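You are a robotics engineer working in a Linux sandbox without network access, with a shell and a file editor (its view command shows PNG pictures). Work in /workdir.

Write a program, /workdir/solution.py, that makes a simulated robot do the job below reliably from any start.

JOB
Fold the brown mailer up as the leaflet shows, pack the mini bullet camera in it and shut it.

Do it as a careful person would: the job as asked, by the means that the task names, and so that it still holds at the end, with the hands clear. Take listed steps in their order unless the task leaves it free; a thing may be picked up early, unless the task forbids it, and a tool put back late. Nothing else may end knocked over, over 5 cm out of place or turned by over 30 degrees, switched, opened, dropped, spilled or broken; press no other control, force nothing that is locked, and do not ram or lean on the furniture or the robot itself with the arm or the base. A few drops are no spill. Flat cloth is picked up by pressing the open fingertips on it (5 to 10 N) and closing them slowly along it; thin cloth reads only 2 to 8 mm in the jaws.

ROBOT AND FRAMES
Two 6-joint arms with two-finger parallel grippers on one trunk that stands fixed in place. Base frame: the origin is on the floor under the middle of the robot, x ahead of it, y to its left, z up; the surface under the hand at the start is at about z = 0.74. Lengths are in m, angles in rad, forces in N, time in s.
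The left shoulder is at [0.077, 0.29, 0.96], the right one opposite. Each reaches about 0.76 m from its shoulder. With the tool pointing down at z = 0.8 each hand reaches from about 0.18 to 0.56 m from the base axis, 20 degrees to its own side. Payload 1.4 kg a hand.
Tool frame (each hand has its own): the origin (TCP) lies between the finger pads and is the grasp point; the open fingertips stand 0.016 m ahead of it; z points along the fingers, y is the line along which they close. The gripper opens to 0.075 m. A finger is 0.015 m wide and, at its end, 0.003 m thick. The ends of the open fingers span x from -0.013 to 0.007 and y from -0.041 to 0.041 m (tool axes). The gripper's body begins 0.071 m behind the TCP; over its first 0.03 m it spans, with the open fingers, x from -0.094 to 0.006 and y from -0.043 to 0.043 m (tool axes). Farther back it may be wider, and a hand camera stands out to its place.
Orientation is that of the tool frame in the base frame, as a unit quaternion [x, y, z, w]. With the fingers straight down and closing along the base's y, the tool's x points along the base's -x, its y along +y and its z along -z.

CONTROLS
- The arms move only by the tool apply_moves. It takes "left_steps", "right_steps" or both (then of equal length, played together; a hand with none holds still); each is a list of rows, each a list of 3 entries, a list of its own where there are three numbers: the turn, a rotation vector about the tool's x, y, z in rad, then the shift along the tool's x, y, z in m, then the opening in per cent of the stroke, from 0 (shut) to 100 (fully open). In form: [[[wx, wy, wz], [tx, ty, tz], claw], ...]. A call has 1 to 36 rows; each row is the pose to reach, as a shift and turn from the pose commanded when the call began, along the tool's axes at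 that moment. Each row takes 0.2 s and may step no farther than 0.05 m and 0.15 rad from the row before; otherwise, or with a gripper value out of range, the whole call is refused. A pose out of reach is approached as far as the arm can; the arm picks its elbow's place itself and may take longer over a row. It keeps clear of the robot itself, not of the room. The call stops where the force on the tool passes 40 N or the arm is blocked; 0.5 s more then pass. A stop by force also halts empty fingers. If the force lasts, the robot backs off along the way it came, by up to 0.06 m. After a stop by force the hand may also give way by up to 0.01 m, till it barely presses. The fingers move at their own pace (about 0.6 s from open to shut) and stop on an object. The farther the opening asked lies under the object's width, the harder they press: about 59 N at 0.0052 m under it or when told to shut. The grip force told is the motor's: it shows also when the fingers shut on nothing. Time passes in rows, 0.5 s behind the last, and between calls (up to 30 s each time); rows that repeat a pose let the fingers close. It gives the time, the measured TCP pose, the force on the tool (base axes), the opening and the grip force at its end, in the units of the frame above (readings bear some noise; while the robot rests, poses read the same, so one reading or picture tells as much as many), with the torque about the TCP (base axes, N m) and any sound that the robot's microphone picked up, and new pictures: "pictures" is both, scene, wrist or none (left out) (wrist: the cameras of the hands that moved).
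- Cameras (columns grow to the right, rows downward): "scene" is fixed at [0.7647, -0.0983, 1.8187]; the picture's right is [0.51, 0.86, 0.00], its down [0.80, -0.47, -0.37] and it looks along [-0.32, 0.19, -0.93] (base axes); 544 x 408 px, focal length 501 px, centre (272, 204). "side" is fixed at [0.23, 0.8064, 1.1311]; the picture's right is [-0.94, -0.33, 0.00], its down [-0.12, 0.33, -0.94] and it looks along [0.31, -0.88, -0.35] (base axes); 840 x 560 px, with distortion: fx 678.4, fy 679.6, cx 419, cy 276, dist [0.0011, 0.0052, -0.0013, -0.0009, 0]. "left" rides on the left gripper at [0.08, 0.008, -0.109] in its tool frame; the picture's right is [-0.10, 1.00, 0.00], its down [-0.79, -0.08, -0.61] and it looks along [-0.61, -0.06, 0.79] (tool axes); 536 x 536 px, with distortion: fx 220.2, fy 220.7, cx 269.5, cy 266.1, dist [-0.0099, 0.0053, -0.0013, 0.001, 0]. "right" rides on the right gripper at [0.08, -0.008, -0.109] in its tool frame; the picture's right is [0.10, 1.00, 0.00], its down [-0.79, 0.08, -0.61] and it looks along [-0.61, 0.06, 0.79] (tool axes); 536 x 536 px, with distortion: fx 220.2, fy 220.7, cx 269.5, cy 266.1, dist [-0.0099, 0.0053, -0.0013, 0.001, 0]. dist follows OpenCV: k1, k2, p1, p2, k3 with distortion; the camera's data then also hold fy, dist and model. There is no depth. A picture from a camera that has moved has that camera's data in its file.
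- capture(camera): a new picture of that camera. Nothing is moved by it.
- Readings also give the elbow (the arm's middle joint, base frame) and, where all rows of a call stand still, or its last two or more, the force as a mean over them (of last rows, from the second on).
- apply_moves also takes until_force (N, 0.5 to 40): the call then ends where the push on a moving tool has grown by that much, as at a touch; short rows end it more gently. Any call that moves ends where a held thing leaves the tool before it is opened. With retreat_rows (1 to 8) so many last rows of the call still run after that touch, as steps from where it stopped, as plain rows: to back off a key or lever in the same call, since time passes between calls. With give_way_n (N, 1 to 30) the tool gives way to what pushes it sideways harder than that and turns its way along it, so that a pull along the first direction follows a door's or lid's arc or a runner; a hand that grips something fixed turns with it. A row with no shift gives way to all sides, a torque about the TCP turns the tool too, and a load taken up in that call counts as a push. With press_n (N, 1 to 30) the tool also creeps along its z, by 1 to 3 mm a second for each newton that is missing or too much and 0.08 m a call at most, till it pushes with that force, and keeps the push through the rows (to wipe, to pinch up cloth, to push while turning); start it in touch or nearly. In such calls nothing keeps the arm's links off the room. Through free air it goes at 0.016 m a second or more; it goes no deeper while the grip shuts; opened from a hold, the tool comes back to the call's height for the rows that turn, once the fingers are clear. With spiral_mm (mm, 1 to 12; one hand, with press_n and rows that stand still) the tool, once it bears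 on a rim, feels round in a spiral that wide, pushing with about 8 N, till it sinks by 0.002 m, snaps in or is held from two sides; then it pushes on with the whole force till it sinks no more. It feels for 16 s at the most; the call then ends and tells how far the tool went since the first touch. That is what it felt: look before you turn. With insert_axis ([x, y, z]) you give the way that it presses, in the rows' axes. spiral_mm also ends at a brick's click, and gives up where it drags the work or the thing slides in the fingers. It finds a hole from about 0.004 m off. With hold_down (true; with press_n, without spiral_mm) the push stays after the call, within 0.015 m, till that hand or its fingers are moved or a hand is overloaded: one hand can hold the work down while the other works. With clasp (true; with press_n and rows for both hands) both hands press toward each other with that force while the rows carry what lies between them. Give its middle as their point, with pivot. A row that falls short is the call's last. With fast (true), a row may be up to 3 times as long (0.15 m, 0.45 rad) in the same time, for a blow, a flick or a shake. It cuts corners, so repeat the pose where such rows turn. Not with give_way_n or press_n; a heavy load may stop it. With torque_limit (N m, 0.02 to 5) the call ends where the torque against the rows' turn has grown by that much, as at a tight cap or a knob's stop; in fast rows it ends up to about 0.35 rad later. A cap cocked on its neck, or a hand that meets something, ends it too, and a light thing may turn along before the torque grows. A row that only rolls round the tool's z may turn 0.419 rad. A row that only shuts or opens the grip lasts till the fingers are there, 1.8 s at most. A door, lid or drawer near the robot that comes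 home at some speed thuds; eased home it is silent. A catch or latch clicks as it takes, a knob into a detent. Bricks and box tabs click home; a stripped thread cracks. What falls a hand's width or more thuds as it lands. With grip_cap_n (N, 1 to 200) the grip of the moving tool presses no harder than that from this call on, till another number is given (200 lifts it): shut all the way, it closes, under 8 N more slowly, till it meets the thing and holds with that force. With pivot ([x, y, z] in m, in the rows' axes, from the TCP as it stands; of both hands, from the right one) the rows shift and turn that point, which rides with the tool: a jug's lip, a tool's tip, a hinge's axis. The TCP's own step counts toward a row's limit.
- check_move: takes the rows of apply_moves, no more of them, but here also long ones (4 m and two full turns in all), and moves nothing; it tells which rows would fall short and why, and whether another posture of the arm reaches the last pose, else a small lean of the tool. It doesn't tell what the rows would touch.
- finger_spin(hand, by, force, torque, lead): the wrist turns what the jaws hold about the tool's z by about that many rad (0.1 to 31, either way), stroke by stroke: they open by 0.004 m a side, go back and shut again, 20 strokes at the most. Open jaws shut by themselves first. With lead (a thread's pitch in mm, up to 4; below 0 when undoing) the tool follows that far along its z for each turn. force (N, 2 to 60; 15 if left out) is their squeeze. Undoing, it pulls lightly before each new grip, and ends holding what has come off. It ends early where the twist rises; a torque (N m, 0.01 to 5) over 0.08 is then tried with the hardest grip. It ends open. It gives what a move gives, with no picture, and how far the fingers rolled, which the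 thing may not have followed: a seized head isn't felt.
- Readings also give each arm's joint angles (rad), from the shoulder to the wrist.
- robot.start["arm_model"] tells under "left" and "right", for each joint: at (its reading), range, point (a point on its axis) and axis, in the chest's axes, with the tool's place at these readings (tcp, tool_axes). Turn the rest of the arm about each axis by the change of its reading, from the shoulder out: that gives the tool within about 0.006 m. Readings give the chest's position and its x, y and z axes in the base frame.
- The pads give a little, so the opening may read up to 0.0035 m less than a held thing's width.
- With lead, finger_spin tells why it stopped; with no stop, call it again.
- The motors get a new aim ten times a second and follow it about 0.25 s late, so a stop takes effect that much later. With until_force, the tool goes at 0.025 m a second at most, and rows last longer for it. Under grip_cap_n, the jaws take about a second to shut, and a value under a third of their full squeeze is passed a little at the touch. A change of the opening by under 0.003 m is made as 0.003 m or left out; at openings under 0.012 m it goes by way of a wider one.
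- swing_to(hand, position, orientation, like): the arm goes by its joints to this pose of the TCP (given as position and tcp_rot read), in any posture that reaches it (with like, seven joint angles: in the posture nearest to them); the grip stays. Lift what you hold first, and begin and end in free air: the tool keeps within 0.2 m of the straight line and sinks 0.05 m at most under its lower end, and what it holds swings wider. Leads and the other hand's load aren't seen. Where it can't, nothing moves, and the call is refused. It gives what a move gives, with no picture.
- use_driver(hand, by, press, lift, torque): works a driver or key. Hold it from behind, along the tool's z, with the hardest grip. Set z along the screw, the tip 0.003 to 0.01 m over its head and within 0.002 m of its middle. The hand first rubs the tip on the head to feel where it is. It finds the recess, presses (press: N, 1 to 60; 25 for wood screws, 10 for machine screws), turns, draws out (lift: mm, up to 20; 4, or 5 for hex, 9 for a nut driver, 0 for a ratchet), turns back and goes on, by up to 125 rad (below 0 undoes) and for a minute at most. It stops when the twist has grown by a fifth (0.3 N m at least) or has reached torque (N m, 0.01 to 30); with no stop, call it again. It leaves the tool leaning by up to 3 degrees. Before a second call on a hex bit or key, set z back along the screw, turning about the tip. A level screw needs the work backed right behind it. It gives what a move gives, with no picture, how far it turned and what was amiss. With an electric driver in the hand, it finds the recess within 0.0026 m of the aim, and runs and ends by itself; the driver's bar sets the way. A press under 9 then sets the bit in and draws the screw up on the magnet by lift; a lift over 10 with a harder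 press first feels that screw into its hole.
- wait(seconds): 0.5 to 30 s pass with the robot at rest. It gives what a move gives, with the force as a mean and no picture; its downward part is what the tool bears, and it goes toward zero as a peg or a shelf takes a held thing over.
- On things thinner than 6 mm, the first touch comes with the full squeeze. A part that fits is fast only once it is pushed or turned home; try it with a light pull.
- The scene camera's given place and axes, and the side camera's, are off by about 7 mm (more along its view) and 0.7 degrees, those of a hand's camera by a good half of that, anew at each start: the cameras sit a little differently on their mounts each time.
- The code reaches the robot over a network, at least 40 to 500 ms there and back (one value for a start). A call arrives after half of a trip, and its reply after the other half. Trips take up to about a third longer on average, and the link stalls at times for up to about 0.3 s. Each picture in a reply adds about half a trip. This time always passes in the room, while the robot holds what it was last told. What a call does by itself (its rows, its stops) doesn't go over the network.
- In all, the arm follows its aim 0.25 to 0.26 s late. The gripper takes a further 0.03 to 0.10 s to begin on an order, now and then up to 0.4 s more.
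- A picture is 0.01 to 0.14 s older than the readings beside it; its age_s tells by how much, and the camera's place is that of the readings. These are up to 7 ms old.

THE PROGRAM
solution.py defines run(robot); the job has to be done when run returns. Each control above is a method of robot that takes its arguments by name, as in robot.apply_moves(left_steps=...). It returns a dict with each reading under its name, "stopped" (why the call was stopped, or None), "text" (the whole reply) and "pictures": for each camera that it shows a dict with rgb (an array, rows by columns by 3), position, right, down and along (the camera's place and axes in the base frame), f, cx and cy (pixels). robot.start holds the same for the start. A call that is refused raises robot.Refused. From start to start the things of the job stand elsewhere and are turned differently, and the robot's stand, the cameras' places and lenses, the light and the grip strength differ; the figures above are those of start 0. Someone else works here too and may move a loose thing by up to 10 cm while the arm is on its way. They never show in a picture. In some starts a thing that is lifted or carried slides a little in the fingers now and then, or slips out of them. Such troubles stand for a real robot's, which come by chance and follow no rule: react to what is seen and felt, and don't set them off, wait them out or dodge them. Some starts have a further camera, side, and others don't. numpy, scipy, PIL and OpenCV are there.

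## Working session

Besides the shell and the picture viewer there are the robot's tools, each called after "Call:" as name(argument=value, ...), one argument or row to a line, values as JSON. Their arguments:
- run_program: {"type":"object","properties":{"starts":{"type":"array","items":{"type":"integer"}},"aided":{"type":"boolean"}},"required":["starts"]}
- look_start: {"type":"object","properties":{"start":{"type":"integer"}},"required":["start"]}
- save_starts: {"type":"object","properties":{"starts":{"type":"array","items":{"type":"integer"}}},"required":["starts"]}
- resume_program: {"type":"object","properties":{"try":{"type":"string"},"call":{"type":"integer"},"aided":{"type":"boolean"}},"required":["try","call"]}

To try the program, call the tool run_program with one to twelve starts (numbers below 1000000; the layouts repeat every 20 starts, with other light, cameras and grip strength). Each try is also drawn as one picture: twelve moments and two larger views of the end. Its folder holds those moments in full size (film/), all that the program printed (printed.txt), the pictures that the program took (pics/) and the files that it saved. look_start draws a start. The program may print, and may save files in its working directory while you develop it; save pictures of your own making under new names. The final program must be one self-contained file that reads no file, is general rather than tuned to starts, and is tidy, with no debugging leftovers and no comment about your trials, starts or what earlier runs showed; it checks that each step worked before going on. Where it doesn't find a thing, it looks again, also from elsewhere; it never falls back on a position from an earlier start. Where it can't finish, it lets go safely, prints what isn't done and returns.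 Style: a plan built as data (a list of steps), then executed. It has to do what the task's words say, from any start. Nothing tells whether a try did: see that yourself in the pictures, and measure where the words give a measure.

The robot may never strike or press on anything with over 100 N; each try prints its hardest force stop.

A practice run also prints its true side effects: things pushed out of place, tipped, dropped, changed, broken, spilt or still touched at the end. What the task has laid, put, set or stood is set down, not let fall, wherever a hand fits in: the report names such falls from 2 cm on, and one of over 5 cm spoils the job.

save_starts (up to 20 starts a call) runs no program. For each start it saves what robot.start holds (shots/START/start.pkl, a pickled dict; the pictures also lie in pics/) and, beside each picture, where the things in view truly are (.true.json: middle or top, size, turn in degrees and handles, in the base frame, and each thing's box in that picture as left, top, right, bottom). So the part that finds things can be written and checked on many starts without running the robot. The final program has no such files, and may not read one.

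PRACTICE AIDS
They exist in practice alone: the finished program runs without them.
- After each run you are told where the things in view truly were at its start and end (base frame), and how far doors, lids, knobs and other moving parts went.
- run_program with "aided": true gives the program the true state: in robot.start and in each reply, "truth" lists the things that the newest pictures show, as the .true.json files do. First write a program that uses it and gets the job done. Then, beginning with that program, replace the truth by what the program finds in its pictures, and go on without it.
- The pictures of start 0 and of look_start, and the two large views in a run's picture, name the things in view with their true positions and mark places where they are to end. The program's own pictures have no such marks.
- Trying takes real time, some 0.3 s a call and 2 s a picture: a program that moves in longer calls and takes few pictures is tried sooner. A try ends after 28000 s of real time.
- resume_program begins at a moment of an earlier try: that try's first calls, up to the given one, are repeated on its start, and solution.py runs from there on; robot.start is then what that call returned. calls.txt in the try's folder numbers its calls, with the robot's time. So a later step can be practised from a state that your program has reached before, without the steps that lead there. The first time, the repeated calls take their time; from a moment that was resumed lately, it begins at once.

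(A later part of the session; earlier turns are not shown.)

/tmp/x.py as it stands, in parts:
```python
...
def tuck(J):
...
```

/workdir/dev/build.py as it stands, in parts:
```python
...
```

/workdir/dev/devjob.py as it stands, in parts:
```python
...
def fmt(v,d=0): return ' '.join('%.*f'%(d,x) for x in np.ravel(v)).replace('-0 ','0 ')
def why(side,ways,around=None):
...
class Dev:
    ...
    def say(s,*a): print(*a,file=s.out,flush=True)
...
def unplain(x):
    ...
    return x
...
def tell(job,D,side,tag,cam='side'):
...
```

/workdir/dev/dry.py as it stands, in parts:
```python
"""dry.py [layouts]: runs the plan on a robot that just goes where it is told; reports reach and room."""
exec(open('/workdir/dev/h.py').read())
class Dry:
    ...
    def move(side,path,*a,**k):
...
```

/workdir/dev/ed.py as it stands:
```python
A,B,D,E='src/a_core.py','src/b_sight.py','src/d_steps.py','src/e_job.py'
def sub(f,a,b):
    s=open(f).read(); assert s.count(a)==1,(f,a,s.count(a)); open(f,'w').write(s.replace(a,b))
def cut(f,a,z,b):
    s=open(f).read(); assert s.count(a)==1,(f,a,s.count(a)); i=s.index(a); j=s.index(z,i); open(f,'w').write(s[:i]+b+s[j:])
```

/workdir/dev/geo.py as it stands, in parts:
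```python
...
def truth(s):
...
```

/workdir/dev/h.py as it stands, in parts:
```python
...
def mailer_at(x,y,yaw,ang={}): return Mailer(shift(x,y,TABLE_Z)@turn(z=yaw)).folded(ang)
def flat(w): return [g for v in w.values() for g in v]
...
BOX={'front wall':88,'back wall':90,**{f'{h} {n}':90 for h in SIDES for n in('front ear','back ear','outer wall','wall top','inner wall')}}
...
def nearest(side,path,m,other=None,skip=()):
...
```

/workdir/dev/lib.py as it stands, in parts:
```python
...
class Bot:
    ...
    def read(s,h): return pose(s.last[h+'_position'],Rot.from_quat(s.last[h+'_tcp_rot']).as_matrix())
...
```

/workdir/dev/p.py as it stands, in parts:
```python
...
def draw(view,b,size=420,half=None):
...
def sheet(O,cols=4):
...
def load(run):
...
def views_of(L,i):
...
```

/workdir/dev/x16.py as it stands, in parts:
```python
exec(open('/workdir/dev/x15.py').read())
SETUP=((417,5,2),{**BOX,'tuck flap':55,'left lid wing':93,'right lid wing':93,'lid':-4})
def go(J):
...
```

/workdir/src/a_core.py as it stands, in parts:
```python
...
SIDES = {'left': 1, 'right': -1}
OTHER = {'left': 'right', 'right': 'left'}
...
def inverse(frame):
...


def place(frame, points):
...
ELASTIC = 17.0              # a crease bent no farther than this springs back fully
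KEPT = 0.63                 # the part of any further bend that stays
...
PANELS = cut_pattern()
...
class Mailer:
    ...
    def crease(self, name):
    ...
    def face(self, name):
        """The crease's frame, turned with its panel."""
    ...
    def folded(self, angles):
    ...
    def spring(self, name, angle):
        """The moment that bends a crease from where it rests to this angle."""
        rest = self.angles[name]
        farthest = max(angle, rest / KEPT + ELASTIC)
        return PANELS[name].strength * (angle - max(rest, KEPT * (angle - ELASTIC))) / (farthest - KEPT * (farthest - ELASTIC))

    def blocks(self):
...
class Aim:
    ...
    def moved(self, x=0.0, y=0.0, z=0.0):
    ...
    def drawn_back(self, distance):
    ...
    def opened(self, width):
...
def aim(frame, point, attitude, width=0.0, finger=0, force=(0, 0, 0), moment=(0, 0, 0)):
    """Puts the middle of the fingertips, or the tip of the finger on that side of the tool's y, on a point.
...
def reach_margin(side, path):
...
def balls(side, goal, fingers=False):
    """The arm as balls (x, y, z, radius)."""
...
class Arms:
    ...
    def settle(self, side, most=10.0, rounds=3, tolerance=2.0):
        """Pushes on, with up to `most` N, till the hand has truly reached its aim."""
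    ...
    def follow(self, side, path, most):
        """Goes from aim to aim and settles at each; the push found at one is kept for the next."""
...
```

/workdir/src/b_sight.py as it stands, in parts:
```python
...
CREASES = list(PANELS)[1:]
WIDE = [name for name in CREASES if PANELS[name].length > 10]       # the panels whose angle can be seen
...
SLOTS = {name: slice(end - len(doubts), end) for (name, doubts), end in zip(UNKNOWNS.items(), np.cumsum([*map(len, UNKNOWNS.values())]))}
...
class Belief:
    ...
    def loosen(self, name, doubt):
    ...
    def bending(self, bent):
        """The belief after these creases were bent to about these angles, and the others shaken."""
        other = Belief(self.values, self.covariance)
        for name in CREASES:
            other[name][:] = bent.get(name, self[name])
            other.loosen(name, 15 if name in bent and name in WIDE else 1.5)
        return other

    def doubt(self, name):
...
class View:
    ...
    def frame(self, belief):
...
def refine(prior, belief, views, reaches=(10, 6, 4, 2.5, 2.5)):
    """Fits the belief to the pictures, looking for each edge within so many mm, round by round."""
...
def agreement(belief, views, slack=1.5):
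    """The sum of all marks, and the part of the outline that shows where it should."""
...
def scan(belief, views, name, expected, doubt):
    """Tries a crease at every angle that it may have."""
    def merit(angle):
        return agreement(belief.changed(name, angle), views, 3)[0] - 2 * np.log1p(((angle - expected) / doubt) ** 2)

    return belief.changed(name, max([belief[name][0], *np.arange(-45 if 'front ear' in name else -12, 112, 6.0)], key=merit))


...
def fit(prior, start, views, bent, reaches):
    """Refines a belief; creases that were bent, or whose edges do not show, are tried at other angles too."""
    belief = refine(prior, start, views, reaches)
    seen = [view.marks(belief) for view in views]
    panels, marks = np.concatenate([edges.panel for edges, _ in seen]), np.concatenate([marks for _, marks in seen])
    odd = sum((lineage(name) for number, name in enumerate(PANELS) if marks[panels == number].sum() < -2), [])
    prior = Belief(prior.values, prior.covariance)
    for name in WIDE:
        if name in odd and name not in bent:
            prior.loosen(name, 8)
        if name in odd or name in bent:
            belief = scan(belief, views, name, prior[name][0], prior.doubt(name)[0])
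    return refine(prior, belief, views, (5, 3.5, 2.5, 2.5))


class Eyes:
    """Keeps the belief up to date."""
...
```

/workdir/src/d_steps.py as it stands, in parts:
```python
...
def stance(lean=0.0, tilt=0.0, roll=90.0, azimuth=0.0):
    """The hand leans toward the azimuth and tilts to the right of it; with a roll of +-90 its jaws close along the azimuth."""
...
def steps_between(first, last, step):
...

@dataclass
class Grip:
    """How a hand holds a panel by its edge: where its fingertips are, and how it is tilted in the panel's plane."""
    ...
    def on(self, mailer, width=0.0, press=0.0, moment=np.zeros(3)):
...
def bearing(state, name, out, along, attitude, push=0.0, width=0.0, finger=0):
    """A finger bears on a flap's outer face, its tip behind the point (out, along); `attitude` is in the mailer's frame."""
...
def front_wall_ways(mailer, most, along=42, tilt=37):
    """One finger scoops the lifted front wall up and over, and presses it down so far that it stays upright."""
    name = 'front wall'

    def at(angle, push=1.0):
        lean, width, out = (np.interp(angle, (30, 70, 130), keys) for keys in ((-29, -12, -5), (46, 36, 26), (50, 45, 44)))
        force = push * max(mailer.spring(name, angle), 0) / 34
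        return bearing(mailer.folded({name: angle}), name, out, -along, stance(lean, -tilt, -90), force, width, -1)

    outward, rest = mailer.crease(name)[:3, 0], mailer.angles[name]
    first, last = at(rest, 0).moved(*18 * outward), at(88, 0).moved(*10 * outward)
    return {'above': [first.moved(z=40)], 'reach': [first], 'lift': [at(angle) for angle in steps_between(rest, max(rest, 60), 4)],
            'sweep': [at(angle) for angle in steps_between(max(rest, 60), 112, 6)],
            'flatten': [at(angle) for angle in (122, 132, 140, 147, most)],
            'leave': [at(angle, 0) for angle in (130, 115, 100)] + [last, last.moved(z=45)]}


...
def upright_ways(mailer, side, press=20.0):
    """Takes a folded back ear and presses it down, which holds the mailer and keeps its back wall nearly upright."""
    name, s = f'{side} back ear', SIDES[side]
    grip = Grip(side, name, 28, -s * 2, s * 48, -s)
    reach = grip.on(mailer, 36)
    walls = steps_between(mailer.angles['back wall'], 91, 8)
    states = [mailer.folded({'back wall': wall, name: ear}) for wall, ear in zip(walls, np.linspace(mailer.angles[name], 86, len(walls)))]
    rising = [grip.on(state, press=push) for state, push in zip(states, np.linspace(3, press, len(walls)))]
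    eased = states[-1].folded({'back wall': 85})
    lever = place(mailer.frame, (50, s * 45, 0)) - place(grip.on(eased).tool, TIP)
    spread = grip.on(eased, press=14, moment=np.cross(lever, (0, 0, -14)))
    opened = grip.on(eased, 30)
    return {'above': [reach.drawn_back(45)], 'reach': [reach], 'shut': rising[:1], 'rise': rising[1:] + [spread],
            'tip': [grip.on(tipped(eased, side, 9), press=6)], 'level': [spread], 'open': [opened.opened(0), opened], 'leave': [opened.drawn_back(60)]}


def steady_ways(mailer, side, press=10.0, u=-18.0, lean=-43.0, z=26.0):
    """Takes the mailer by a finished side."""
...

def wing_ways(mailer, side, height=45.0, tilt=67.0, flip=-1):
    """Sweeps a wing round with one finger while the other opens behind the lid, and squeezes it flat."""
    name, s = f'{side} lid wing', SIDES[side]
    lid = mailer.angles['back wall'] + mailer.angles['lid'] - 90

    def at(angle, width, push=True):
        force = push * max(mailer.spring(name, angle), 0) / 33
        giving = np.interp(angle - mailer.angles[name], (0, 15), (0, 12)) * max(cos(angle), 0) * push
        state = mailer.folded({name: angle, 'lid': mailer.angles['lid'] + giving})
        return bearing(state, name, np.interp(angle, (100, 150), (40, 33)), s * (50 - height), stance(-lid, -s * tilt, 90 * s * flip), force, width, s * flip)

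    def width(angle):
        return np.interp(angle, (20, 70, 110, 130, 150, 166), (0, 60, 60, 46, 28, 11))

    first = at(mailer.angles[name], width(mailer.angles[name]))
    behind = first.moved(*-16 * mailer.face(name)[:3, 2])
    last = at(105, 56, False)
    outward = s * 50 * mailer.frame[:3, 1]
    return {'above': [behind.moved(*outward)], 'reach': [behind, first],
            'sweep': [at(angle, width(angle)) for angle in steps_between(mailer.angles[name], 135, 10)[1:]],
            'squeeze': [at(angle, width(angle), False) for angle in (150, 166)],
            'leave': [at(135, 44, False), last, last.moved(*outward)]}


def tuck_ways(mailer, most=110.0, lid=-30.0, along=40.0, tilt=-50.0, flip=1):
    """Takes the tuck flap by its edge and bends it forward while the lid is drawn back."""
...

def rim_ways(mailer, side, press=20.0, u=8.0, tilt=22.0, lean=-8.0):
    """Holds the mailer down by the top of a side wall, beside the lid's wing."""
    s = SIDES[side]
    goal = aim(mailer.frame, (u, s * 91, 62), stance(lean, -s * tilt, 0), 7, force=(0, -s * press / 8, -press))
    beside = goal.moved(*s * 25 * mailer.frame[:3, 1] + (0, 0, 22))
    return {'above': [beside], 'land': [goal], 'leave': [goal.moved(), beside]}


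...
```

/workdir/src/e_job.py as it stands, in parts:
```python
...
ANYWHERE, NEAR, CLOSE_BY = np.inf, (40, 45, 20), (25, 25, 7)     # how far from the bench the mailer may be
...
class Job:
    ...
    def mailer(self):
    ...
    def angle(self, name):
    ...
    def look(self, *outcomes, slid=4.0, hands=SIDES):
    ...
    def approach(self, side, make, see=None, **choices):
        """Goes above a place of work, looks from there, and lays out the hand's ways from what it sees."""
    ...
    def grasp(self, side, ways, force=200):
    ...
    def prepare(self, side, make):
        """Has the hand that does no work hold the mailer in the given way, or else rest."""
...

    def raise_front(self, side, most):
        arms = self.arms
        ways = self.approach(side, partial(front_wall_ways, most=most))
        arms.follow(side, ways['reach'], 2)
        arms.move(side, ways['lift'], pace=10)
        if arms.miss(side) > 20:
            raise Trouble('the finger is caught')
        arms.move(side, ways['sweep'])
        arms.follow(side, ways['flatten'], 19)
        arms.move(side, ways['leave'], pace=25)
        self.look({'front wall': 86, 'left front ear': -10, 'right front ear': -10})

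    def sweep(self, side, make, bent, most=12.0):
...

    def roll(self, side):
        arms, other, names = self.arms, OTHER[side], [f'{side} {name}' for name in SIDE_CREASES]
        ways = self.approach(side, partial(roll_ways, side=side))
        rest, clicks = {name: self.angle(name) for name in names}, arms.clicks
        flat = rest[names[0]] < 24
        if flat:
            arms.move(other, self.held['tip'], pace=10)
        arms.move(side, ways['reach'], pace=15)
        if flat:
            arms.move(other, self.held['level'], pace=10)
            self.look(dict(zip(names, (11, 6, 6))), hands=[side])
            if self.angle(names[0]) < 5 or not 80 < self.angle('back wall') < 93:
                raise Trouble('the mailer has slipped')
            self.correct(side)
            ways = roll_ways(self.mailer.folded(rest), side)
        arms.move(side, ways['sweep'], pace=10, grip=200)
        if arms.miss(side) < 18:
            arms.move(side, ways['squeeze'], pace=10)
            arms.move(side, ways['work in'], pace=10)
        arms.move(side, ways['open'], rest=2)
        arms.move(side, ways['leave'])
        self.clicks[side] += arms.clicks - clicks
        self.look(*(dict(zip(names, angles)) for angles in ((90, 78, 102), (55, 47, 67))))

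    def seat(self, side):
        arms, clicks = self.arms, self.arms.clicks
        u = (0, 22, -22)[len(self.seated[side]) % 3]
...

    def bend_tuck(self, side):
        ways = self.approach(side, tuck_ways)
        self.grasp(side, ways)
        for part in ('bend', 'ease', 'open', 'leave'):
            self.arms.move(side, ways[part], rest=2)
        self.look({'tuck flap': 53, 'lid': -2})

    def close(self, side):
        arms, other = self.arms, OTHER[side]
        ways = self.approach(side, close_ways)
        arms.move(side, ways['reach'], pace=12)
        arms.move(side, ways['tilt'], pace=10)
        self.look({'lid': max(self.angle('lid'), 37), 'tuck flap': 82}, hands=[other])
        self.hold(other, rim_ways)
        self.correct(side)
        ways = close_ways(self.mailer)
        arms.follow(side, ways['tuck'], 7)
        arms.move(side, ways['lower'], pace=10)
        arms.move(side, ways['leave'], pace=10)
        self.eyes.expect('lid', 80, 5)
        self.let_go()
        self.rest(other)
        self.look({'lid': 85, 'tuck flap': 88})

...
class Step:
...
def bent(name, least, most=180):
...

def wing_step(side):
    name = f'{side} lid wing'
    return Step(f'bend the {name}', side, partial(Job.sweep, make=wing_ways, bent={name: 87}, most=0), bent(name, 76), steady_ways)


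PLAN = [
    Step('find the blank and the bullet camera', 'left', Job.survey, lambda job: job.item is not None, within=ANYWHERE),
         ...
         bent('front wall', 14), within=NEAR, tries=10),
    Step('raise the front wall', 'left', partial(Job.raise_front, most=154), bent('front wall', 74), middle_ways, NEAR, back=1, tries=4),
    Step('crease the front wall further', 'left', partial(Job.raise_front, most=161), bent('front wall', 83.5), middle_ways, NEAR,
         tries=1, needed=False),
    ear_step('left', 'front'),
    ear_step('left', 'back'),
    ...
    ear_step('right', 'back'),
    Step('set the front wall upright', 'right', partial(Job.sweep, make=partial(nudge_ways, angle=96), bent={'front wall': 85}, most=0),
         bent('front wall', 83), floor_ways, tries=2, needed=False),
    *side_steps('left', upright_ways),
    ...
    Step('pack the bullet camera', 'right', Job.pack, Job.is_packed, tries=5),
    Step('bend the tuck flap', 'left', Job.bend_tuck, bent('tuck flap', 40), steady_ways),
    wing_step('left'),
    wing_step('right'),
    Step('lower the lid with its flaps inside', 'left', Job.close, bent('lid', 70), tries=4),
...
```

View /workdir/dev/m.png

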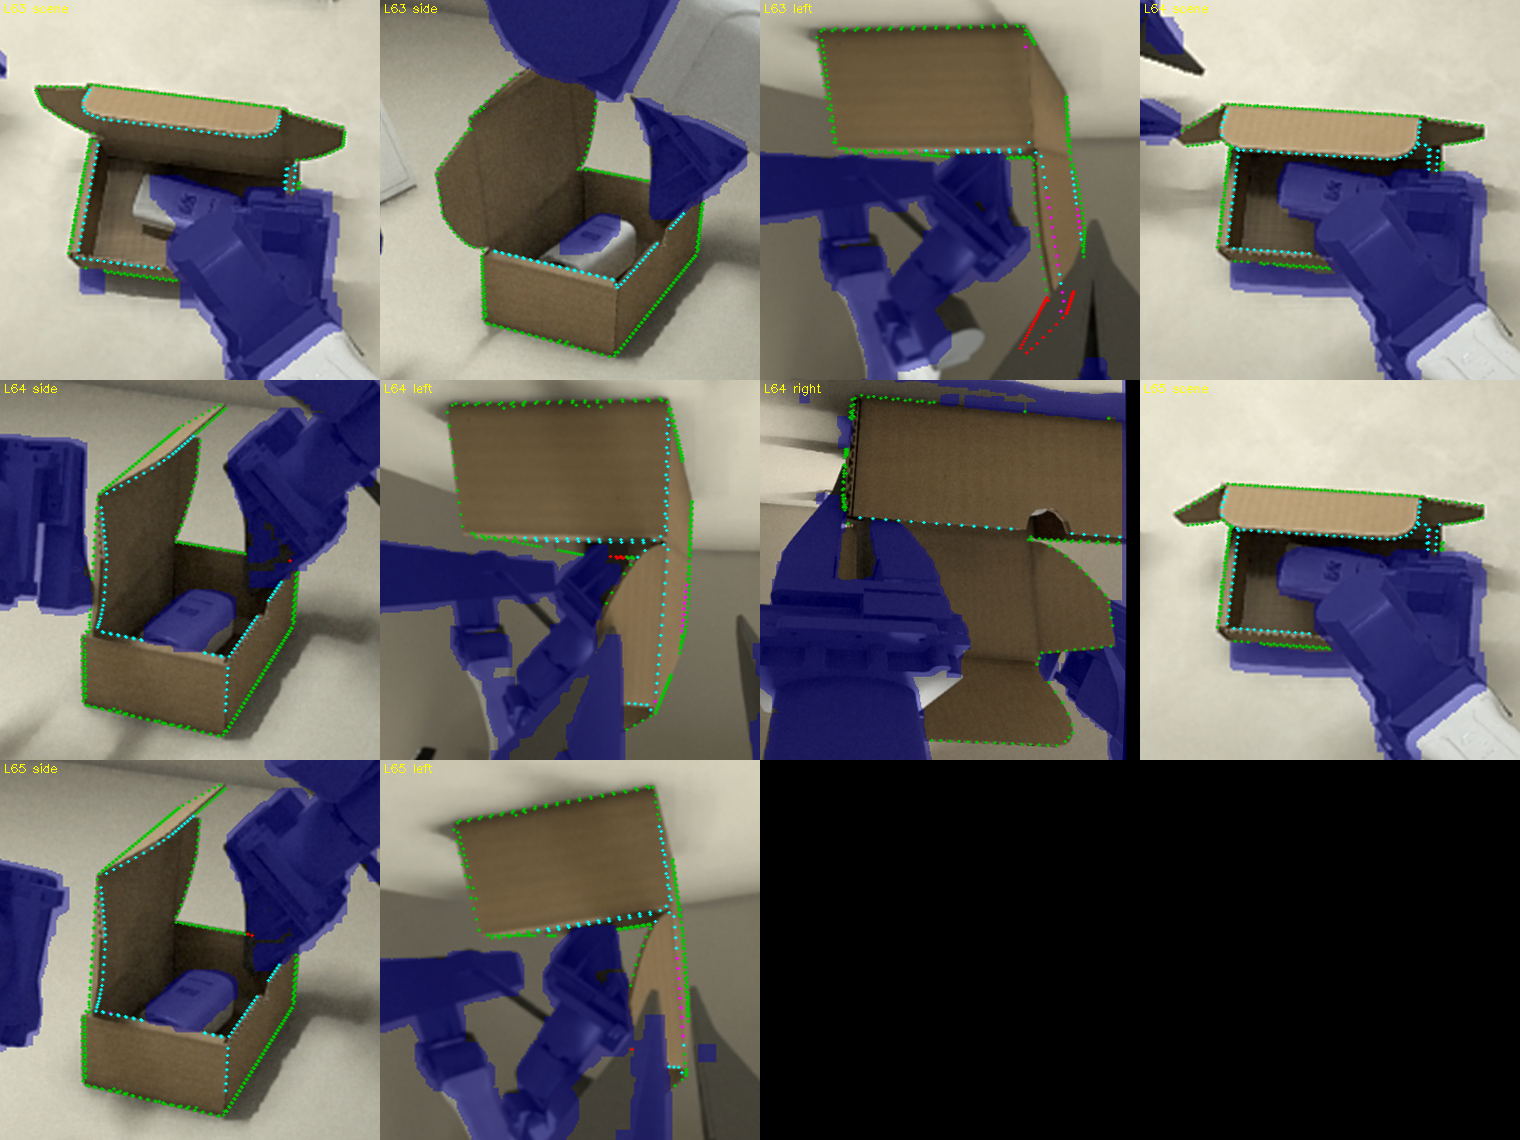

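```bash
cd /workdir
cat > dev/y6.py <<'EOF'
def experiment(job,D):
    side='left'; arms=job.arms
    job.prepare('right', middle_ways)
    for most,force in ((156,23),(162,28),(166,32)):
        ways=job.approach(side, partial(front_wall_ways, most=most))
        arms.follow(side, ways['reach'], 2); arms.move(side, ways['lift'], pace=10); arms.move(side, ways['sweep'])
        for g in ways['flatten'][:1]: arms.follow(side, ways['flatten'], force)
        tell(job,D,side,'flat %d'%force); D.say('    ff',fmt(arms.arm[side].aim.force),'true',fmt([D.truth['front wall']],1))
        arms.settle(side,force,2); tell(job,D,side,'settled'); D.say('    ff',fmt(arms.arm[side].aim.force),'true',fmt([D.truth['front wall']],1))
        arms.move(side, ways['leave'], pace=25)
        job.look({'front wall': 86, 'left front ear': -10, 'right front ear': -10}); D.say('   rest',fmt([D.truth['front wall']],1),'believed',fmt([job.angle('front wall')],1))
    job.back_off=lambda:0
EOF
python3 - <<'EOF'
exec(open('/workdir/dev/ed.py').read())
sub(D,"for angle in (122, 132, 140, 147, most)]","for angle in steps_between(124, most, 8)]")
sub(D,"(50, 45, 44))","(50, 46, 47))")
EOF
ls runs/080_start41/*.pkl | tr '\n' ' '; python3 dev/build.py "oracle=False,first=99" runs/080_start41/state_6_126.pkl dev/y6.py
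```

```text
runs/080_start41/log.pkl runs/080_start41/state_0_0.pkl runs/080_start41/state_10_213.pkl runs/080_start41/state_11_243.pkl runs/080_start41/state_12_257.pkl runs/080_start41/state_12_304.pkl runs/080_start41/state_12_367.pkl runs/080_start41/state_12_380.pkl runs/080_start41/state_12_429.pkl runs/080_start41/state_12_444.pkl runs/080_start41/state_13_269.pkl runs/080_start41/state_13_334.pkl runs/080_start41/state_13_367.pkl runs/080_start41/state_13_380.pkl runs/080_start41/state_13_429.pkl runs/080_start41/state_13_444.pkl runs/080_start41/state_1_11.pkl runs/080_start41/state_2_23.pkl runs/080_start41/state_3_42.pkl runs/080_start41/state_4_57.pkl runs/080_start41/state_5_89.pkl runs/080_start41/state_6_126.pkl runs/080_start41/state_7_171.pkl runs/080_start41/state_8_171.pkl runs/080_start41/state_9_200.pkl resume at call 126
```

Call:
resume_program(
  try="080_start41",
  call=126,
  aided=true,
)

```text
start 41: the program ran to its end; ended at 314 s after 107 calls; force stops 1, the hardest at 42 N; side effects: mailer is still touched; picture: runs/081_start41/film.png
truly, at the start (base frame, m): brown mailer middle [0.338, 0.14, 0.741], turned -128.0 degrees; mini bullet camera middle [0.376, -0.235, 0.761], turned -69.0 degrees; brown mailer inside top [0.341, 0.138, 0.743], turned -128.0 degrees; brown mailer right back ear middle [0.333, 0.001, 0.741], turned to 0.0 degrees (shut 90.0, open 0.0); brown mailer left outer wall middle [0.413, 0.237, 0.741], turned to -0.0 degrees (shut 90.0, open 0.0); brown mailer right lid wing middle [0.406, -0.042, 0.741], turned to 0.0 degrees (shut 90.0, open 0.0); brown mailer front wall middle [0.273, 0.191, 0.741], turned to 0.0 degrees (shut 90.0, open 0.0); brown mailer back wall middle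 [0.404, 0.09, 0.741], turned to -0.0 degrees (shut 90.0, open 0.0); brown mailer left front ear middle [0.343, 0.28, 0.741], turned to -0.0 degrees (shut 90.0, open 0.0); brown mailer left back ear middle [0.472, 0.18, 0.741], turned to 0.0 degrees (shut 90.0, open 0.0); brown mailer left wall top middle [0.433, 0.263, 0.741], turned to 0.0 degrees (shut 90.0, open 0.0); brown mailer right inner wall middle [0.224, -0.007, 0.741], turned to 0.0 degrees (shut 90.0, open 0.0); brown mailer right wall top middle [0.243, 0.018, 0.741], turned to 0.0 degrees (shut 90.0, open 0.0); brown mailer right outer wall middle [0.263, 0.043, 0.741], turned to -0.0 degrees (shut 90.0, open 0.0); brown mailer left inner wall middle [0.452, 0.288, 0.741], turned to 0.0 degrees (shut 90.0, open 0.0); brown mailer lid middle [0.468, 0.04, 0.741], turned to -0.0 degrees (shut 90.0, open 0.0)
truly, at the end (base frame, m): brown mailer middle [0.437, 0.016, 0.741], turned -91.0 degrees; mini bullet camera middle [0.427, -0.417, 0.761], turned -179.0 degrees; brown mailer inside top [0.441, 0.016, 0.743], turned -91.0 degrees; brown mailer back wall middle [0.505, 0.015, 0.767], turned to 60.7 degrees (shut 90.0, open 0.0); brown mailer front wall middle [0.384, 0.018, 0.77], turned to 92.7 degrees (shut 90.0, open 0.0); brown mailer left front ear middle [0.374, 0.128, 0.77], turned to -32.4 degrees (shut 90.0, open 0.0); brown mailer right outer wall middle [0.434, -0.106, 0.742], turned to 0.1 degrees (shut 90.0, open 0.0); brown mailer right back ear middle [0.502, -0.099, 0.766], turned to -0.1 degrees (shut 90.0, open 0.0); brown mailer right front ear middle [0.369, -0.092, 0.77], turned to -32.4 degrees (shut 90.0, open 0.0); brown mailer lid middle [0.546, 0.014, 0.837], turned to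 -1.2 degrees (shut 90.0, open 0.0); brown mailer right wall top middle [0.433, -0.138, 0.742], turned to -0.1 degrees (shut 90.0, open 0.0); brown mailer left outer wall middle [0.439, 0.139, 0.742], turned to 0.1 degrees (shut 90.0, open 0.0); brown mailer left back ear middle [0.499, 0.127, 0.77], turned to 22.4 degrees (shut 90.0, open 0.0); brown mailer right lid wing middle [0.544, -0.089, 0.838], turned to 0.0 degrees (shut 90.0, open 0.0); brown mailer left wall top middle [0.44, 0.171, 0.742], turned to 1.0 degrees (shut 90.0, open 0.0); brown mailer right inner wall middle [0.433, -0.17, 0.742], turned to 0.0 degrees (shut 90.0, open 0.0)
truly, parts that move: brown mailer right back ear turns from 90 (shut) to 0 (open) degrees: 0 at the start, -0.2 to 0.2 on the way, -0.1 at the end; brown mailer left outer wall turns from 90 (shut) to 0 (open) degrees: -0 at the start, -2.1 to 1.6 on the way, 0.1 at the end; brown mailer right lid wing turns from 90 (shut) to 0 (open) degrees: 0 at the start, 0 to 0 on the way, 0 at the end; brown mailer front wall turns from 90 (shut) to 0 (open) degrees: 0 at the start, 0 to 156.9 on the way, 92.7 at the end; brown mailer back wall turns from 90 (shut) to 0 (open) degrees: -0 at the start, -0 to 130.1 on the way, 60.7 at the end; brown mailer left front ear turns from 90 (shut) to 0 (open) degrees: -0 at the start, -64.6 to 1.4 on the way, -32.4 at the end; brown mailer left back ear turns from 90 (shut) to 0 (open) degrees: 0 at the start, 0 to 97.3 on the way, 22.4 at the end; brown mailer left wall top turns from 90 (shut) to 0 (open) degrees: 0 at the start, 0 to 1.7 on the way, 1 at the end
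left []
```

```bash
cd /workdir && cut -c1-170 runs/081_start41/dev.txt
```

```text
  L0 #133 ssr q0.83 1s | fw=18 bw=61 lbe=22 @433 18 0 | d -11 1 -0  
  L1 #140 ssl q0.84 1s |  @434 18 0 | d -11 1 -0  
  L2 #145 ssl q0.88 0s |  @433 18 0 | d -11 1 -0  
    #162 flat 23 tip -4 41 29 err -3 -1 3 F -9 7 17 w26.1 g2 | 0.0 1.1 -0.0 fw=145 lfe=-23 rfe=-23 @434 18 0
    ff 10 -5 -16 true 145.0
    #165 settled tip -3 40 29 err -3 -2 2 F -10 9 20 w26.1 g2 | 0.0 1.1 -0.0 lfe=-27 rfe=-27 @434 18 0
    ff 11 -7 -19 true 146.2
  L3 #170 sslr q0.86 1s | fw=86 lfe=-11 rfe=-11 @434 18 0 | d -12 0 -0  
   rest 85.9 believed 85.7
  L4 #174 ssl q0.87 0s |  @434 18 0 | d -11 0 -0  
    #192 flat 28 tip -3 40 27 err -5 -2 4 F -13 11 23 w26.4 g2 | 0.0 1.1 -0.0 fw=148 lfe=-34 rfe=-34 @434 18 0
    ff 11 -8 -20 true 148.4
    #195 settled tip 1 39 26 err -1 -3 3 F -13 12 24 w26.7 g4 | 0.1 1.1 -0.0 fw=151 lfe=-44 rfe=-44 @435 18 -1
    ff 11 -10 -24 true 151.0
  L5 #200 sslr q0.86 1s | fw=89 lfe=-20 rfe=-20 @435 18 -1 | d -11 0 0  
   rest 89.2 believed 88.9
  L6 #204 ssl q0.87 0s |  @435 18 -1 | d -11 -1 0  
    #225 flat 32 tip 1 40 22 err -2 -2 3 F -13 12 24 w26.7 g2 | 0.1 1.0 -0.0 fw=154 lfe=-56 rfe=-56 @436 17 -1
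    ff 13 -9 -22 true 154.3
    #228 settled tip 5 39 22 err 1 -3 2 F -12 13 24 w26.4 g2 | 0.1 1.0 -0.0 fw=157 lfe=-65 rfe=-65 @437 16 -1
    ff 13 -12 -24 true 156.9
  L7 #233 sslr q0.86 1s | fw=93 lfe=-32 rfe=-32 @437 16 -1 | d -11 0 -0  
   rest 92.7 believed 92.7
END []
```

```bash
cd /workdir && cat > dev/w1.py <<'EOF'
exec(open('/workdir/dev/h.py').read())
def twist_ways(mailer, side, most=150.0, out=27.0, height=68.0, tilt=60.0, flip=1):
    name, s = f'{side} lid wing', SIDES[side]
    grip = Grip(side, name, out, s * (50 - height), s * tilt, flip)
    def at(angle, width=0.0, bend=True):
        state = mailer.folded({name: angle})
        return grip.on(state, width, moment=-state.crease(name)[:3, 1] * mailer.spring(name, angle) * bend)
    angles = steps_between(mailer.angles[name], most, 10)
    reach, last = at(angles[0], 44, False), at(KEPT * (most - ELASTIC), 36, False)
    return {'above': [reach.drawn_back(55)], 'reach': [reach], 'shut': [at(angles[0])],
            'bend': [at(a) for a in angles], 'ease': [last.opened(0)], 'open': [last], 'leave': [last.drawn_back(55)]}
for side in SIDES:
  for pose in [(425,20,-2),(402,-4,5),(448,44,-9)][:1]:
    m=mailer_at(*pose,BOX); other=OTHER[side]; H=(other,steady_ways(m,other)['rise'][0])
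    for tilt in (-75,-60,-50,-40,40,50,60,75):
        for flip in (1,-1):
            w=twist_ways(m,side,tilt=tilt,flip=flip); p=flat(w); I=inverse(m.frame)
            d=(I@w['reach'][0].tool)
            if d[2,2]>0: continue
            print(side,tilt,flip,'z',fmt(d[:3,2],1),'x',fmt(d[:3,0],1),'reach %.2f'%reach_margin(side,p),nearest(side,p,m,H,skip=(f'{side} lid wing',)),why(side,{'all':p}))
m=mailer_at(425,20,-2,{**BOX,'left lid wing':88,'right lid wing':88}); H=('right',steady_ways(m,'right')['rise'][0])
for along,tilt in ((40,-50),(20,-50),(20,-35),(0,-50)):
    w=tuck_ways(m,along=along,tilt=tilt); 
    angles=steps_between(0,110,8); lids=np.linspace(0,-30,len(angles)); R=[]
    for g,a,l in zip(w['bend'],angles,lids):
        st=m.folded({'tuck flap':a,'lid':l}); B=balls('left',g,True); F,lo,hi=st.blocks()[list(PANELS).index('left lid wing')]
        p=place(inverse(F),B[:,:3]); R.append((np.linalg.norm(p-np.clip(p,lo,hi),axis=1)-B[:,3]).min())
    print(along,tilt,fmt(R),'reach %.2f'%reach_margin('left',flat(w)),nearest('left',flat(w),m,H,skip=('tuck flap','lid','left lid wing')))
EOF
python3 dev/w1.py
```

```text
left 40 1 z 0.0 -0.8 -0.6 x 0.0 -0.6 0.8 reach -1.01 (-66, 17, (14, 32), 'arm') all[10] j6- -1.01 r89
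left 40 -1 z 0.0 -0.8 -0.6 x -0.0 0.6 -0.8 reach 0.08 (-33, 18, (17, 1), 'arm') all[18] j4+ 0.08 r70
left 50 1 z -0.0 -0.6 -0.8 x 0.0 -0.8 0.6 reach -1.00 (-64, 17, (14, 33), 'arm') all[10] j6- -1.00 r118
left 50 -1 z -0.0 -0.6 -0.8 x -0.0 0.8 -0.6 reach 0.18 (-26, 17, (17, 13), 'arm') all[18] j4+ 0.18 r95
left 60 1 z -0.0 -0.5 -0.9 x 0.0 -0.9 0.5 reach -1.00 (-36, 17, (13, 33), 'arm') all[10] j6- -1.00 r141
left 60 -1 z -0.0 -0.5 -0.9 x -0.0 0.9 -0.5 reach 0.24 (-36, 17, (17, 33), 'arm') all[18] j4+ 0.24 r127
left 75 1 z -0.0 -0.3 -1.0 x 0.0 -1.0 0.3 reach -1.00 (-9, 18, (0, 33), 'arm') all[10] j6- -1.00 r175
left 75 -1 z -0.0 -0.3 -1.0 x -0.0 1.0 -0.3 reach 0.20 (-36, 17, (17, 33), 'arm') all[0] j4+ 0.20 r163
right 40 1 z 0.0 0.8 -0.6 x -0.0 -0.6 -0.8 reach -0.39 (-33, 18, (17, 1), 'arm') all[18] j4+ -0.39 r63
right 40 -1 z 0.0 0.8 -0.6 x 0.0 0.6 0.8 reach -1.05 (-69, 15, (25, 32), 'arm') all[9] j6- -1.05 r83
right 50 1 z -0.0 0.6 -0.8 x -0.0 -0.8 -0.6 reach -0.15 (-26, 17, (17, 13), 'arm') all[18] j4+ -0.15 r88
right 50 -1 z -0.0 0.6 -0.8 x 0.0 0.8 0.6 reach -1.04 (-70, 17, (14, 33), 'arm') all[9] j6- -1.04 r100
right 60 1 z -0.0 0.5 -0.9 x -0.0 -0.9 -0.5 reach 0.01 (-32, 17, (17, 33), 'arm') all[18] j4+ 0.01 r122
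right 60 -1 z -0.0 0.5 -0.9 x 0.0 0.9 0.5 reach -1.04 (-38, 17, (14, 33), 'arm') all[9] j6- -1.04 r132
right 75 1 z -0.0 0.3 -1.0 x -0.0 -1.0 -0.3 reach 0.14 (-33, 17, (17, 33), 'arm') all[18] j4+ 0.14 r158
right 75 -1 z -0.0 0.3 -1.0 x 0.0 1.0 0.3 reach -1.04 (-7, 18, 6, 'tuck flap') all[9] j6- -1.04 r170
40 -50 42 42 41 39 35 32 27 22 16 9 3 -4 -9 -11 -11 reach 0.27 (64, 15, (17, 33), 'arm')
20 -50 47 46 44 42 38 33 28 22 15 8 2 -4 -9 -10 -12 reach 0.20 (44, 15, (17, 33), 'arm')
20 -35 58 58 56 54 51 46 39 33 26 20 15 10 8 7 4 reach 0.19 (3, 15, (17, 33), 'arm')
0 -50 43 40 36 33 31 26 20 16 12 11 9 5 3 2 2 reach 0.14 (25, 14, (17, 33), 'arm')
```

```bash
cd /workdir && python3 - <<'EOF'
s=open('dev/w1.py').read(); s=s[:s.index('for side in SIDES:')]
s+='''
for side in SIDES:
    for most in (80,95):
      for tilt in (10,20,30,40):
        for flip in (1,-1):
          R=[]
          for pose in [(425,20,-2),(402,-4,5),(448,44,-9),(402,44,5),(448,-4,-9),(402,-4,-9),(402,44,-9)]:
            m=mailer_at(*pose,{**BOX,'tuck flap':53,'lid':-4}); other=OTHER[side]; H=(other,steady_ways(m,other)['rise'][0])
            w=twist_ways(m,side,most=most,tilt=tilt,flip=flip,height=62,out=22); p=flat(w); I=inverse(m.frame)
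            R.append((reach_margin(side,p),nearest(side,p,m,H,skip=(f'{side} lid wing',))))
          if R[0][0]>-.1: print(side,most,tilt,flip,'x',fmt((I@p[0].tool)[:3,0],1),'reach',fmt([r[0] for r in R],2),R[0][1],min(r[1][0] for r in R))
'''
open('dev/w1.py','w').write(s)
EOF
python3 dev/w1.py
```

```text
left 80 20 -1 x -0.1 0.3 -0.9 reach 0.16 0.31 -0.58 0.28 -0.41 -0.01 -0.27 (46, 11, 1, 'tuck flap') 39
left 80 30 -1 x -0.1 0.5 -0.9 reach 0.27 0.49 -0.42 0.47 -0.23 0.14 -0.06 (36, 11, 4, 'tuck flap') 36
left 80 40 -1 x -0.1 0.6 -0.8 reach 0.29 0.67 -0.33 0.50 -0.19 0.19 0.05 (26, 11, 4, 'tuck flap') 26
left 95 20 -1 x -0.1 0.3 -0.9 reach 0.16 0.28 -0.58 0.25 -0.41 -0.01 -0.27 (26, 13, (9, 33), 'arm') 15
left 95 30 -1 x -0.1 0.5 -0.9 reach 0.27 0.49 -0.42 0.45 -0.23 0.14 -0.06 (29, 13, (11, 33), 'arm') 20
left 95 40 -1 x -0.1 0.6 -0.8 reach 0.29 0.67 -0.33 0.50 -0.19 0.19 0.05 (21, 13, 3, 'tuck flap') 21
right 80 10 1 x -0.1 -0.2 -1.0 reach 0.14 -0.20 0.20 0.15 0.14 0.14 0.19 (33, 1, 17, 'table') 33
right 80 20 1 x -0.1 -0.3 -0.9 reach 0.31 0.17 0.36 0.31 0.32 0.28 0.33 (46, 11, 1, 'tuck flap') 46
right 80 30 1 x -0.1 -0.5 -0.9 reach 0.49 0.29 0.53 0.49 0.50 0.48 0.53 (36, 11, 4, 'tuck flap') 36
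right 80 40 1 x -0.1 -0.6 -0.8 reach 0.56 0.31 0.71 0.45 0.66 0.68 0.71 (26, 11, 4, 'tuck flap') 26
right 95 10 1 x -0.1 -0.2 -1.0 reach 0.14 -0.20 0.20 0.15 0.14 0.08 0.17 (33, 1, 17, 'table') 19
right 95 20 1 x -0.1 -0.3 -0.9 reach 0.31 0.17 0.36 0.31 0.32 0.23 0.31 (33, 13, (25, 33), 'arm') 22
right 95 30 1 x -0.1 -0.5 -0.9 reach 0.49 0.29 0.53 0.49 0.50 0.44 0.52 (30, 13, 5, 'tuck flap') 25
right 95 40 1 x -0.1 -0.6 -0.8 reach 0.56 0.31 0.71 0.45 0.66 0.67 0.71 (21, 13, 5, 'tuck flap') 21
```

```bash
cd /workdir && sed -i 's/angles = steps_between(mailer.angles\[name\], most, 10)/angles = steps_between(START, most, 10)/; s/for most in (80,95):/for most,START in ((90,0),(90,20),(90,30)):/; s/for tilt in (10,20,30,40)/for tilt in (30,40,50)/; s/^for side in SIDES:/for side in ["left"]:/' dev/w1.py && cat >> dev/w1.py <<'EOF'
for pose in [(425,20,-2),(448,44,-9),(448,-4,-9),(448,-4,5),(402,44,-9)]:
    m=mailer_at(*pose,{**BOX,'tuck flap':53,'lid':-4,'left lid wing':45})
    print(pose,why('left',wing_ways(m,'left')))
EOF
python3 dev/w1.py
```

```text
left 90 30 -1 x -0.1 0.5 -0.9 reach 0.27 0.49 -0.42 0.47 -0.23 0.14 -0.06 (33, 12, 3, 'tuck flap') 25
left 90 40 -1 x -0.1 0.6 -0.8 reach 0.29 0.67 -0.33 0.50 -0.19 0.19 0.05 (23, 12, 3, 'tuck flap') 23
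left 90 50 -1 x -0.0 0.8 -0.6 reach 0.26 0.57 -0.28 0.46 -0.20 0.18 0.10 (17, 12, 3, 'tuck flap') 17
left 90 30 -1 x -0.2 0.5 -0.9 reach 0.57 0.50 0.52 0.47 0.55 0.55 0.52 (33, 10, 3, 'tuck flap') 25
left 90 40 -1 x -0.3 0.6 -0.7 reach 0.75 0.73 0.59 0.69 0.72 0.73 0.69 (23, 10, 3, 'tuck flap') 23
left 90 50 -1 x -0.3 0.7 -0.6 reach 0.72 0.93 0.46 0.85 0.53 0.66 0.58 (17, 10, 3, 'tuck flap') 17
left 90 30 -1 x -0.3 0.4 -0.8 reach 0.67 0.50 0.60 0.47 0.66 0.66 0.59 (33, 9, 3, 'tuck flap') 25
left 90 40 -1 x -0.4 0.6 -0.7 reach 0.85 0.73 0.77 0.69 0.82 0.83 0.77 (23, 9, 3, 'tuck flap') 23
left 90 50 -1 x -0.4 0.7 -0.6 reach 0.90 0.98 0.68 0.91 0.75 0.85 0.77 (17, 9, 3, 'tuck flap') 17
(425, 20, -2) above[0] j6- 0.16 r51 | reach[1] j5- 0.37 r51 | sweep[3] j5- 0.34 r48 | squeeze[0] j5- 0.38 r51 | leave[2] j5- 0.37 r51
(448, 44, -9) above[0] j4+ -0.50 r51 | reach[0] j4+ -0.23 r51 | sweep[0] j4+ 0.00 r48 | squeeze[0] j4+ 0.32 r51 | leave[2] j4+ -0.12 r51
(448, -4, -9) above[0] j4+ -0.36 r51 | reach[0] j4+ 0.08 r51 | sweep[0] j4+ 0.27 r48 | squeeze[0] j5- 0.37 r51 | leave[2] j4+ 0.16 r51
(448, -4, 5) above[0] j5- 0.37 r51 | reach[0] j5- 0.38 r51 | sweep[1] j5- 0.38 r48 | squeeze[0] j5- 0.44 r51 | leave[2] j5- 0.38 r51
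(402, 44, -9) above[0] j4+ -0.19 r51 | reach[0] j6- 0.08 r51 | sweep[0] j6- 0.15 r48 | squeeze[1] j5- 0.37 r51 | leave[2] j6- 0.07 r51
```

```bash
cd /workdir && python3 - <<'EOF'
exec(open('/workdir/dev/ed.py').read())
# wings
cut(D,"def wing_ways(","def rim_ways(",'''def twist_ways(mailer, grip, least, most, lid):
    """Takes a flap of the lid by its edge and twists it forward, while the lid is drawn back to an angle."""
    name = grip.panel

    def at(angle, lean, width=0.0, bend=True):
        state = mailer.folded({name: angle, 'lid': lean})
        return grip.on(state, width, moment=-state.crease(name)[:3, 1] * mailer.spring(name, angle) * bend)

    angles = steps_between(max(mailer.angles[name], least), most, 8)
    lids = np.linspace(mailer.angles['lid'], lid, len(angles))
    reach, last = at(angles[0], lids[0], 44 + least, False), at(set_by(most), lid / 4, 40, False)
    return {'above': [reach.drawn_back(50)], 'reach': [reach], 'shut': [at(angles[0], lids[0])],
            'bend': [at(*pair) for pair in zip(angles, lids)], 'ease': [last.opened(0)], 'open': [last], 'leave': [last.drawn_back(45)]}


def wing_ways(mailer, side, height=47.0):
    """Sweeps a half-bent wing round with one finger while the other opens behind the lid, and squeezes it flat."""
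    name, s = f'{side} lid wing', SIDES[side]
    rest, lid = mailer.angles[name], mailer.angles['back wall'] + mailer.angles['lid'] - 90

    def at(angle, width=None, push=True):
        width = width or np.interp(angle, (40, 80, 110, 130, 150, 166), (20, 60, 60, 46, 28, 11))
        attitude = stance(-lid, -s * 67, -90 * s, s * np.interp(angle, (50, 115), (20, 0)))
        return bearing(mailer.folded({name: angle}), name, 33, s * (50 - height), attitude, push * max(mailer.spring(name, angle), 0) / 33, width, -s)

    first, last = at(rest), at(105, 56, False)
    behind = first.moved(*-16 * mailer.face(name)[:3, 2])
    outward = s * 50 * mailer.frame[:3, 1]
    return {'above': [behind.moved(*outward)], 'reach': [behind, first], 'sweep': [at(angle) for angle in steps_between(rest, 135, 10)[1:]],
            'squeeze': [at(angle, push=False) for angle in (150, 166)], 'leave': [at(135, 44, False), last, last.moved(*outward)]}


''')
sub(A,'''@dataclass
class Panel:''','''def set_by(angle):
    """The angle that a crease springs back to from this one."""
    return KEPT * (angle - ELASTIC)


@dataclass
class Panel:''')
sub(A,"(angle - max(rest, KEPT * (angle - ELASTIC))) / (farthest - KEPT * (farthest - ELASTIC))","(angle - max(rest, set_by(angle))) / (farthest - set_by(farthest))")
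cut(E,"    def bend_tuck(","    def close(",'''    def twist(self, side, grip, least, most, lid):
        ways = self.approach(side, partial(twist_ways, grip=grip, least=least, most=most, lid=lid))
        self.grasp(side, ways)
        for part in ('bend', 'ease', 'open', 'leave'):
            self.arms.move(side, ways[part], rest=2)
        self.look({grip.panel: set_by(most), 'lid': -3})

''')
cut(E,"def wing_step(","PLAN = [",'''def wing_steps(side):
    name, s = f'{side} lid wing', SIDES[side]
    twist = partial(Job.twist, grip=Grip(side, name, 22, -12 * s, 32 * s, -s), least=20, most=95, lid=0)
    return [Step(f'bend the {name}', side, twist, bent(name, 33), steady_ways),
            Step(f'crease the {name} square', side, partial(Job.sweep, make=wing_ways, bent={name: 87}, most=0), bent(name, 76), steady_ways, back=1)]


''')
sub(E,"""Job.bend_tuck, bent('tuck flap', 40), steady_ways),
    wing_step('left'),
    wing_step('right'),""","""partial(Job.twist, grip=Grip('left', 'tuck flap', 28, 40, -50), least=0, most=110, lid=-30),
         bent('tuck flap', 40), steady_ways),
    *wing_steps('left'),
    *wing_steps('right'),""")
# front wall
sub(E,"def raise_front(self, side, most):","def raise_front(self, side, most, force):")
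sub(E,"""ways['flatten'], 19)
""","""ways['flatten'], force)
        arms.settle(side, force, 2)
""")
sub(E,"{'front wall': 86, 'left front ear': -10, 'right front ear': -10}","{'front wall': 87, 'left front ear': -15, 'right front ear': -15}")
sub(E,"partial(Job.raise_front, most=154)","partial(Job.raise_front, most=157, force=24)")
sub(E,"""partial(Job.raise_front, most=161), bent('front wall', 83.5), middle_ways, NEAR,
         tries=1, needed=False),
""","""partial(Job.raise_front, most=162, force=28), bent('front wall', 86), middle_ways, NEAR,
         tries=2, needed=False),
    Step('lean the front wall out, clear of its ears', 'left', partial(Job.nudge, angle=78), bent('front wall', 0, 85), floor_ways, tries=2, needed=False),
""")
sub(E,"""partial(Job.sweep, make=partial(nudge_ways, angle=96), bent={'front wall': 85}, most=0),
         bent('front wall', 83), floor_ways, tries=2, needed=False),""","""partial(Job.nudge, angle=88.5), bent('front wall', 85.5, 90.5), floor_ways, needed=False),""")
sub(E,"""    def roll(self, side):""","""    def nudge(self, side, angle):
        beyond = angle + (angle - self.angle('front wall')) / 2
        self.sweep(side, partial(nudge_ways, angle=beyond), {'front wall': angle}, most=0)

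    def roll(self, side):""")
sub(D,"eased = states[-1].folded({'back wall': 85})","eased = states[-1].folded({'back wall': 86.5})")
# locking
sub(B,"""        for name in CREASES:
            other[name][:] = bent.get(name, self[name])
            other.loosen(name, 15 if name in bent and name in WIDE else 1.5)
        return other
""","""        for name in filter(self.is_free, CREASES):
            other[name][:] = bent.get(name, self[name])
            other.loosen(name, 15 if name in bent and name in WIDE else 1.5)
        return other

    def lock(self, name, angle):
        \"\"\"Takes a crease as fast at this angle from now on.\"\"\"
        self[name][:] = angle
        self.covariance[SLOTS[name]] = self.covariance[:, SLOTS[name]] = 0
        self.loosen(name, 0.01)

    def is_free(self, name):
        return self.doubt(name)[0] > 0.02
""")
sub(B,"""    for name in WIDE:
        if name in odd and""","""    for name in filter(prior.is_free, WIDE):
        if name in odd and""")
sub(B,"np.arange(-45 if 'front ear' in name else -12, 112, 6.0)","np.arange(-45 if 'front ear' in name else -12, 91 if name == 'lid' else 112, 6.0)")
sub(E,"""        self.clicks[side] += arms.clicks - clicks
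        self.look(*({f'{side} {name}'""","""        self.clicks[side] += arms.clicks - clicks
        if self.clicks[side] >= 2:
            for name, angle in LOCKED.items():
                self.eyes.belief.lock(name.format(side), angle)
        self.look(*({f'{side} {name}'""")
sub(E,"ASIDE = ","""LOCKED = {'front wall': 89, 'back wall': 89.5, '{} front ear': 90, '{} back ear': 90, '{} outer wall': 90, '{} wall top': 86, '{} inner wall': 94}
ASIDE = """)
EOF
cat > dev/w2.py <<'EOF'
exec(open('/workdir/dev/p.py').read())
O=[]
for run,i in (('080s33',63),('080s44',70)):
    L=load(run); l=L['looks'][i]; V=views_of(L,i); b=unplain(l['before'])
    for s in SIDES:
        for n,a in LOCKED.items(): b.lock(n.format(s),a)
    print(run,'true',fmt([l['truth'][n] for n in('lid','tuck flap')]))
    for lid,t in ((50,80),(70,110),(76,102),(81,97),(85,93),(88,90),(91,88)):
        p=b.bending({'lid':lid,'tuck flap':t}); p.loosen('mailer',(4,4,2)); p.lock('lid',lid); p.lock('tuck flap',t); r=refine(p,p,V,(6,4,2.5,2.5))
        print('  ',lid,t,fmt(agreement(r,V),2),[fmt(agreement(r,[v]),2) for v in V],fmt(r['mailer']-l['truth']['mailer']))
    e=Eyes.__new__(Eyes); e.belief=b; e.take=lambda n:V; e.look([],4,[{'lid':86,'tuck flap':92},{'lid':50,'tuck flap':80}]); print('  look',fmt([e.belief[n] for n in('lid','tuck flap')]))
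    O+=[draw(v,e.belief,380) for v in V]
sheet(O,4)
EOF
python3 dev/w2.py
```

```text
080s33 true 81 97
   50 80 325.45 0.86 ['147.76 0.95', '60.83 0.67', '56.15 0.92', '60.71 0.92'] -5 -11 -1
   70 110 364.65 0.94 ['141.59 0.95', '98.87 0.86', '57.44 0.91', '66.74 0.92'] -5 -10 -1
   76 102 347.78 0.96 ['114.66 0.95', '116.52 0.91', '52.75 0.91', '63.85 0.92'] -5 -10 -1
   81 97 351.35 0.98 ['112.43 0.95', '124.96 0.96', '54.18 0.91', '59.78 0.92'] -5 -10 -1
   85 93 346.41 0.99 ['107.12 0.95', '126.84 0.96', '53.34 0.92', '59.11 0.92'] -5 -10 -1
   88 90 340.06 0.98 ['105.79 0.95', '124.16 0.95', '51.87 0.92', '58.25 0.92'] -5 -10 -1
   91 88 332.63 0.98 ['104.81 0.95', '121.63 0.94', '49.93 0.92', '56.25 0.92'] -5 -10 -1
  look 83 114
080s44 true 91 89
   50 80 326.64 0.91 ['74.68 0.76', '99.14 0.86', '78.57 0.93', '74.26 0.94'] 3 -1 -0
   70 110 378.75 0.96 ['115.10 0.93', '96.60 0.88', '84.78 0.94', '82.27 0.94'] 3 -1 -0
   76 102 367.82 0.96 ['115.76 0.93', '97.99 0.89', '79.91 0.95', '74.17 0.94'] 3 -1 -1
   81 97 358.58 0.97 ['113.88 0.93', '89.21 0.90', '81.18 0.94', '74.31 0.94'] 3 -1 -1
   85 93 358.84 0.98 ['107.70 0.93', '96.76 0.95', '79.52 0.94', '74.87 0.94'] 3 -1 -1
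   88 90 356.00 0.99 ['93.59 0.93', '106.97 0.96', '79.20 0.94', '76.24 0.94'] 3 -1 -1
   91 88 352.12 0.99 ['93.05 0.93', '105.18 0.95', '78.79 0.94', '75.10 0.94'] 3 -1 -1
  look 42 95
```

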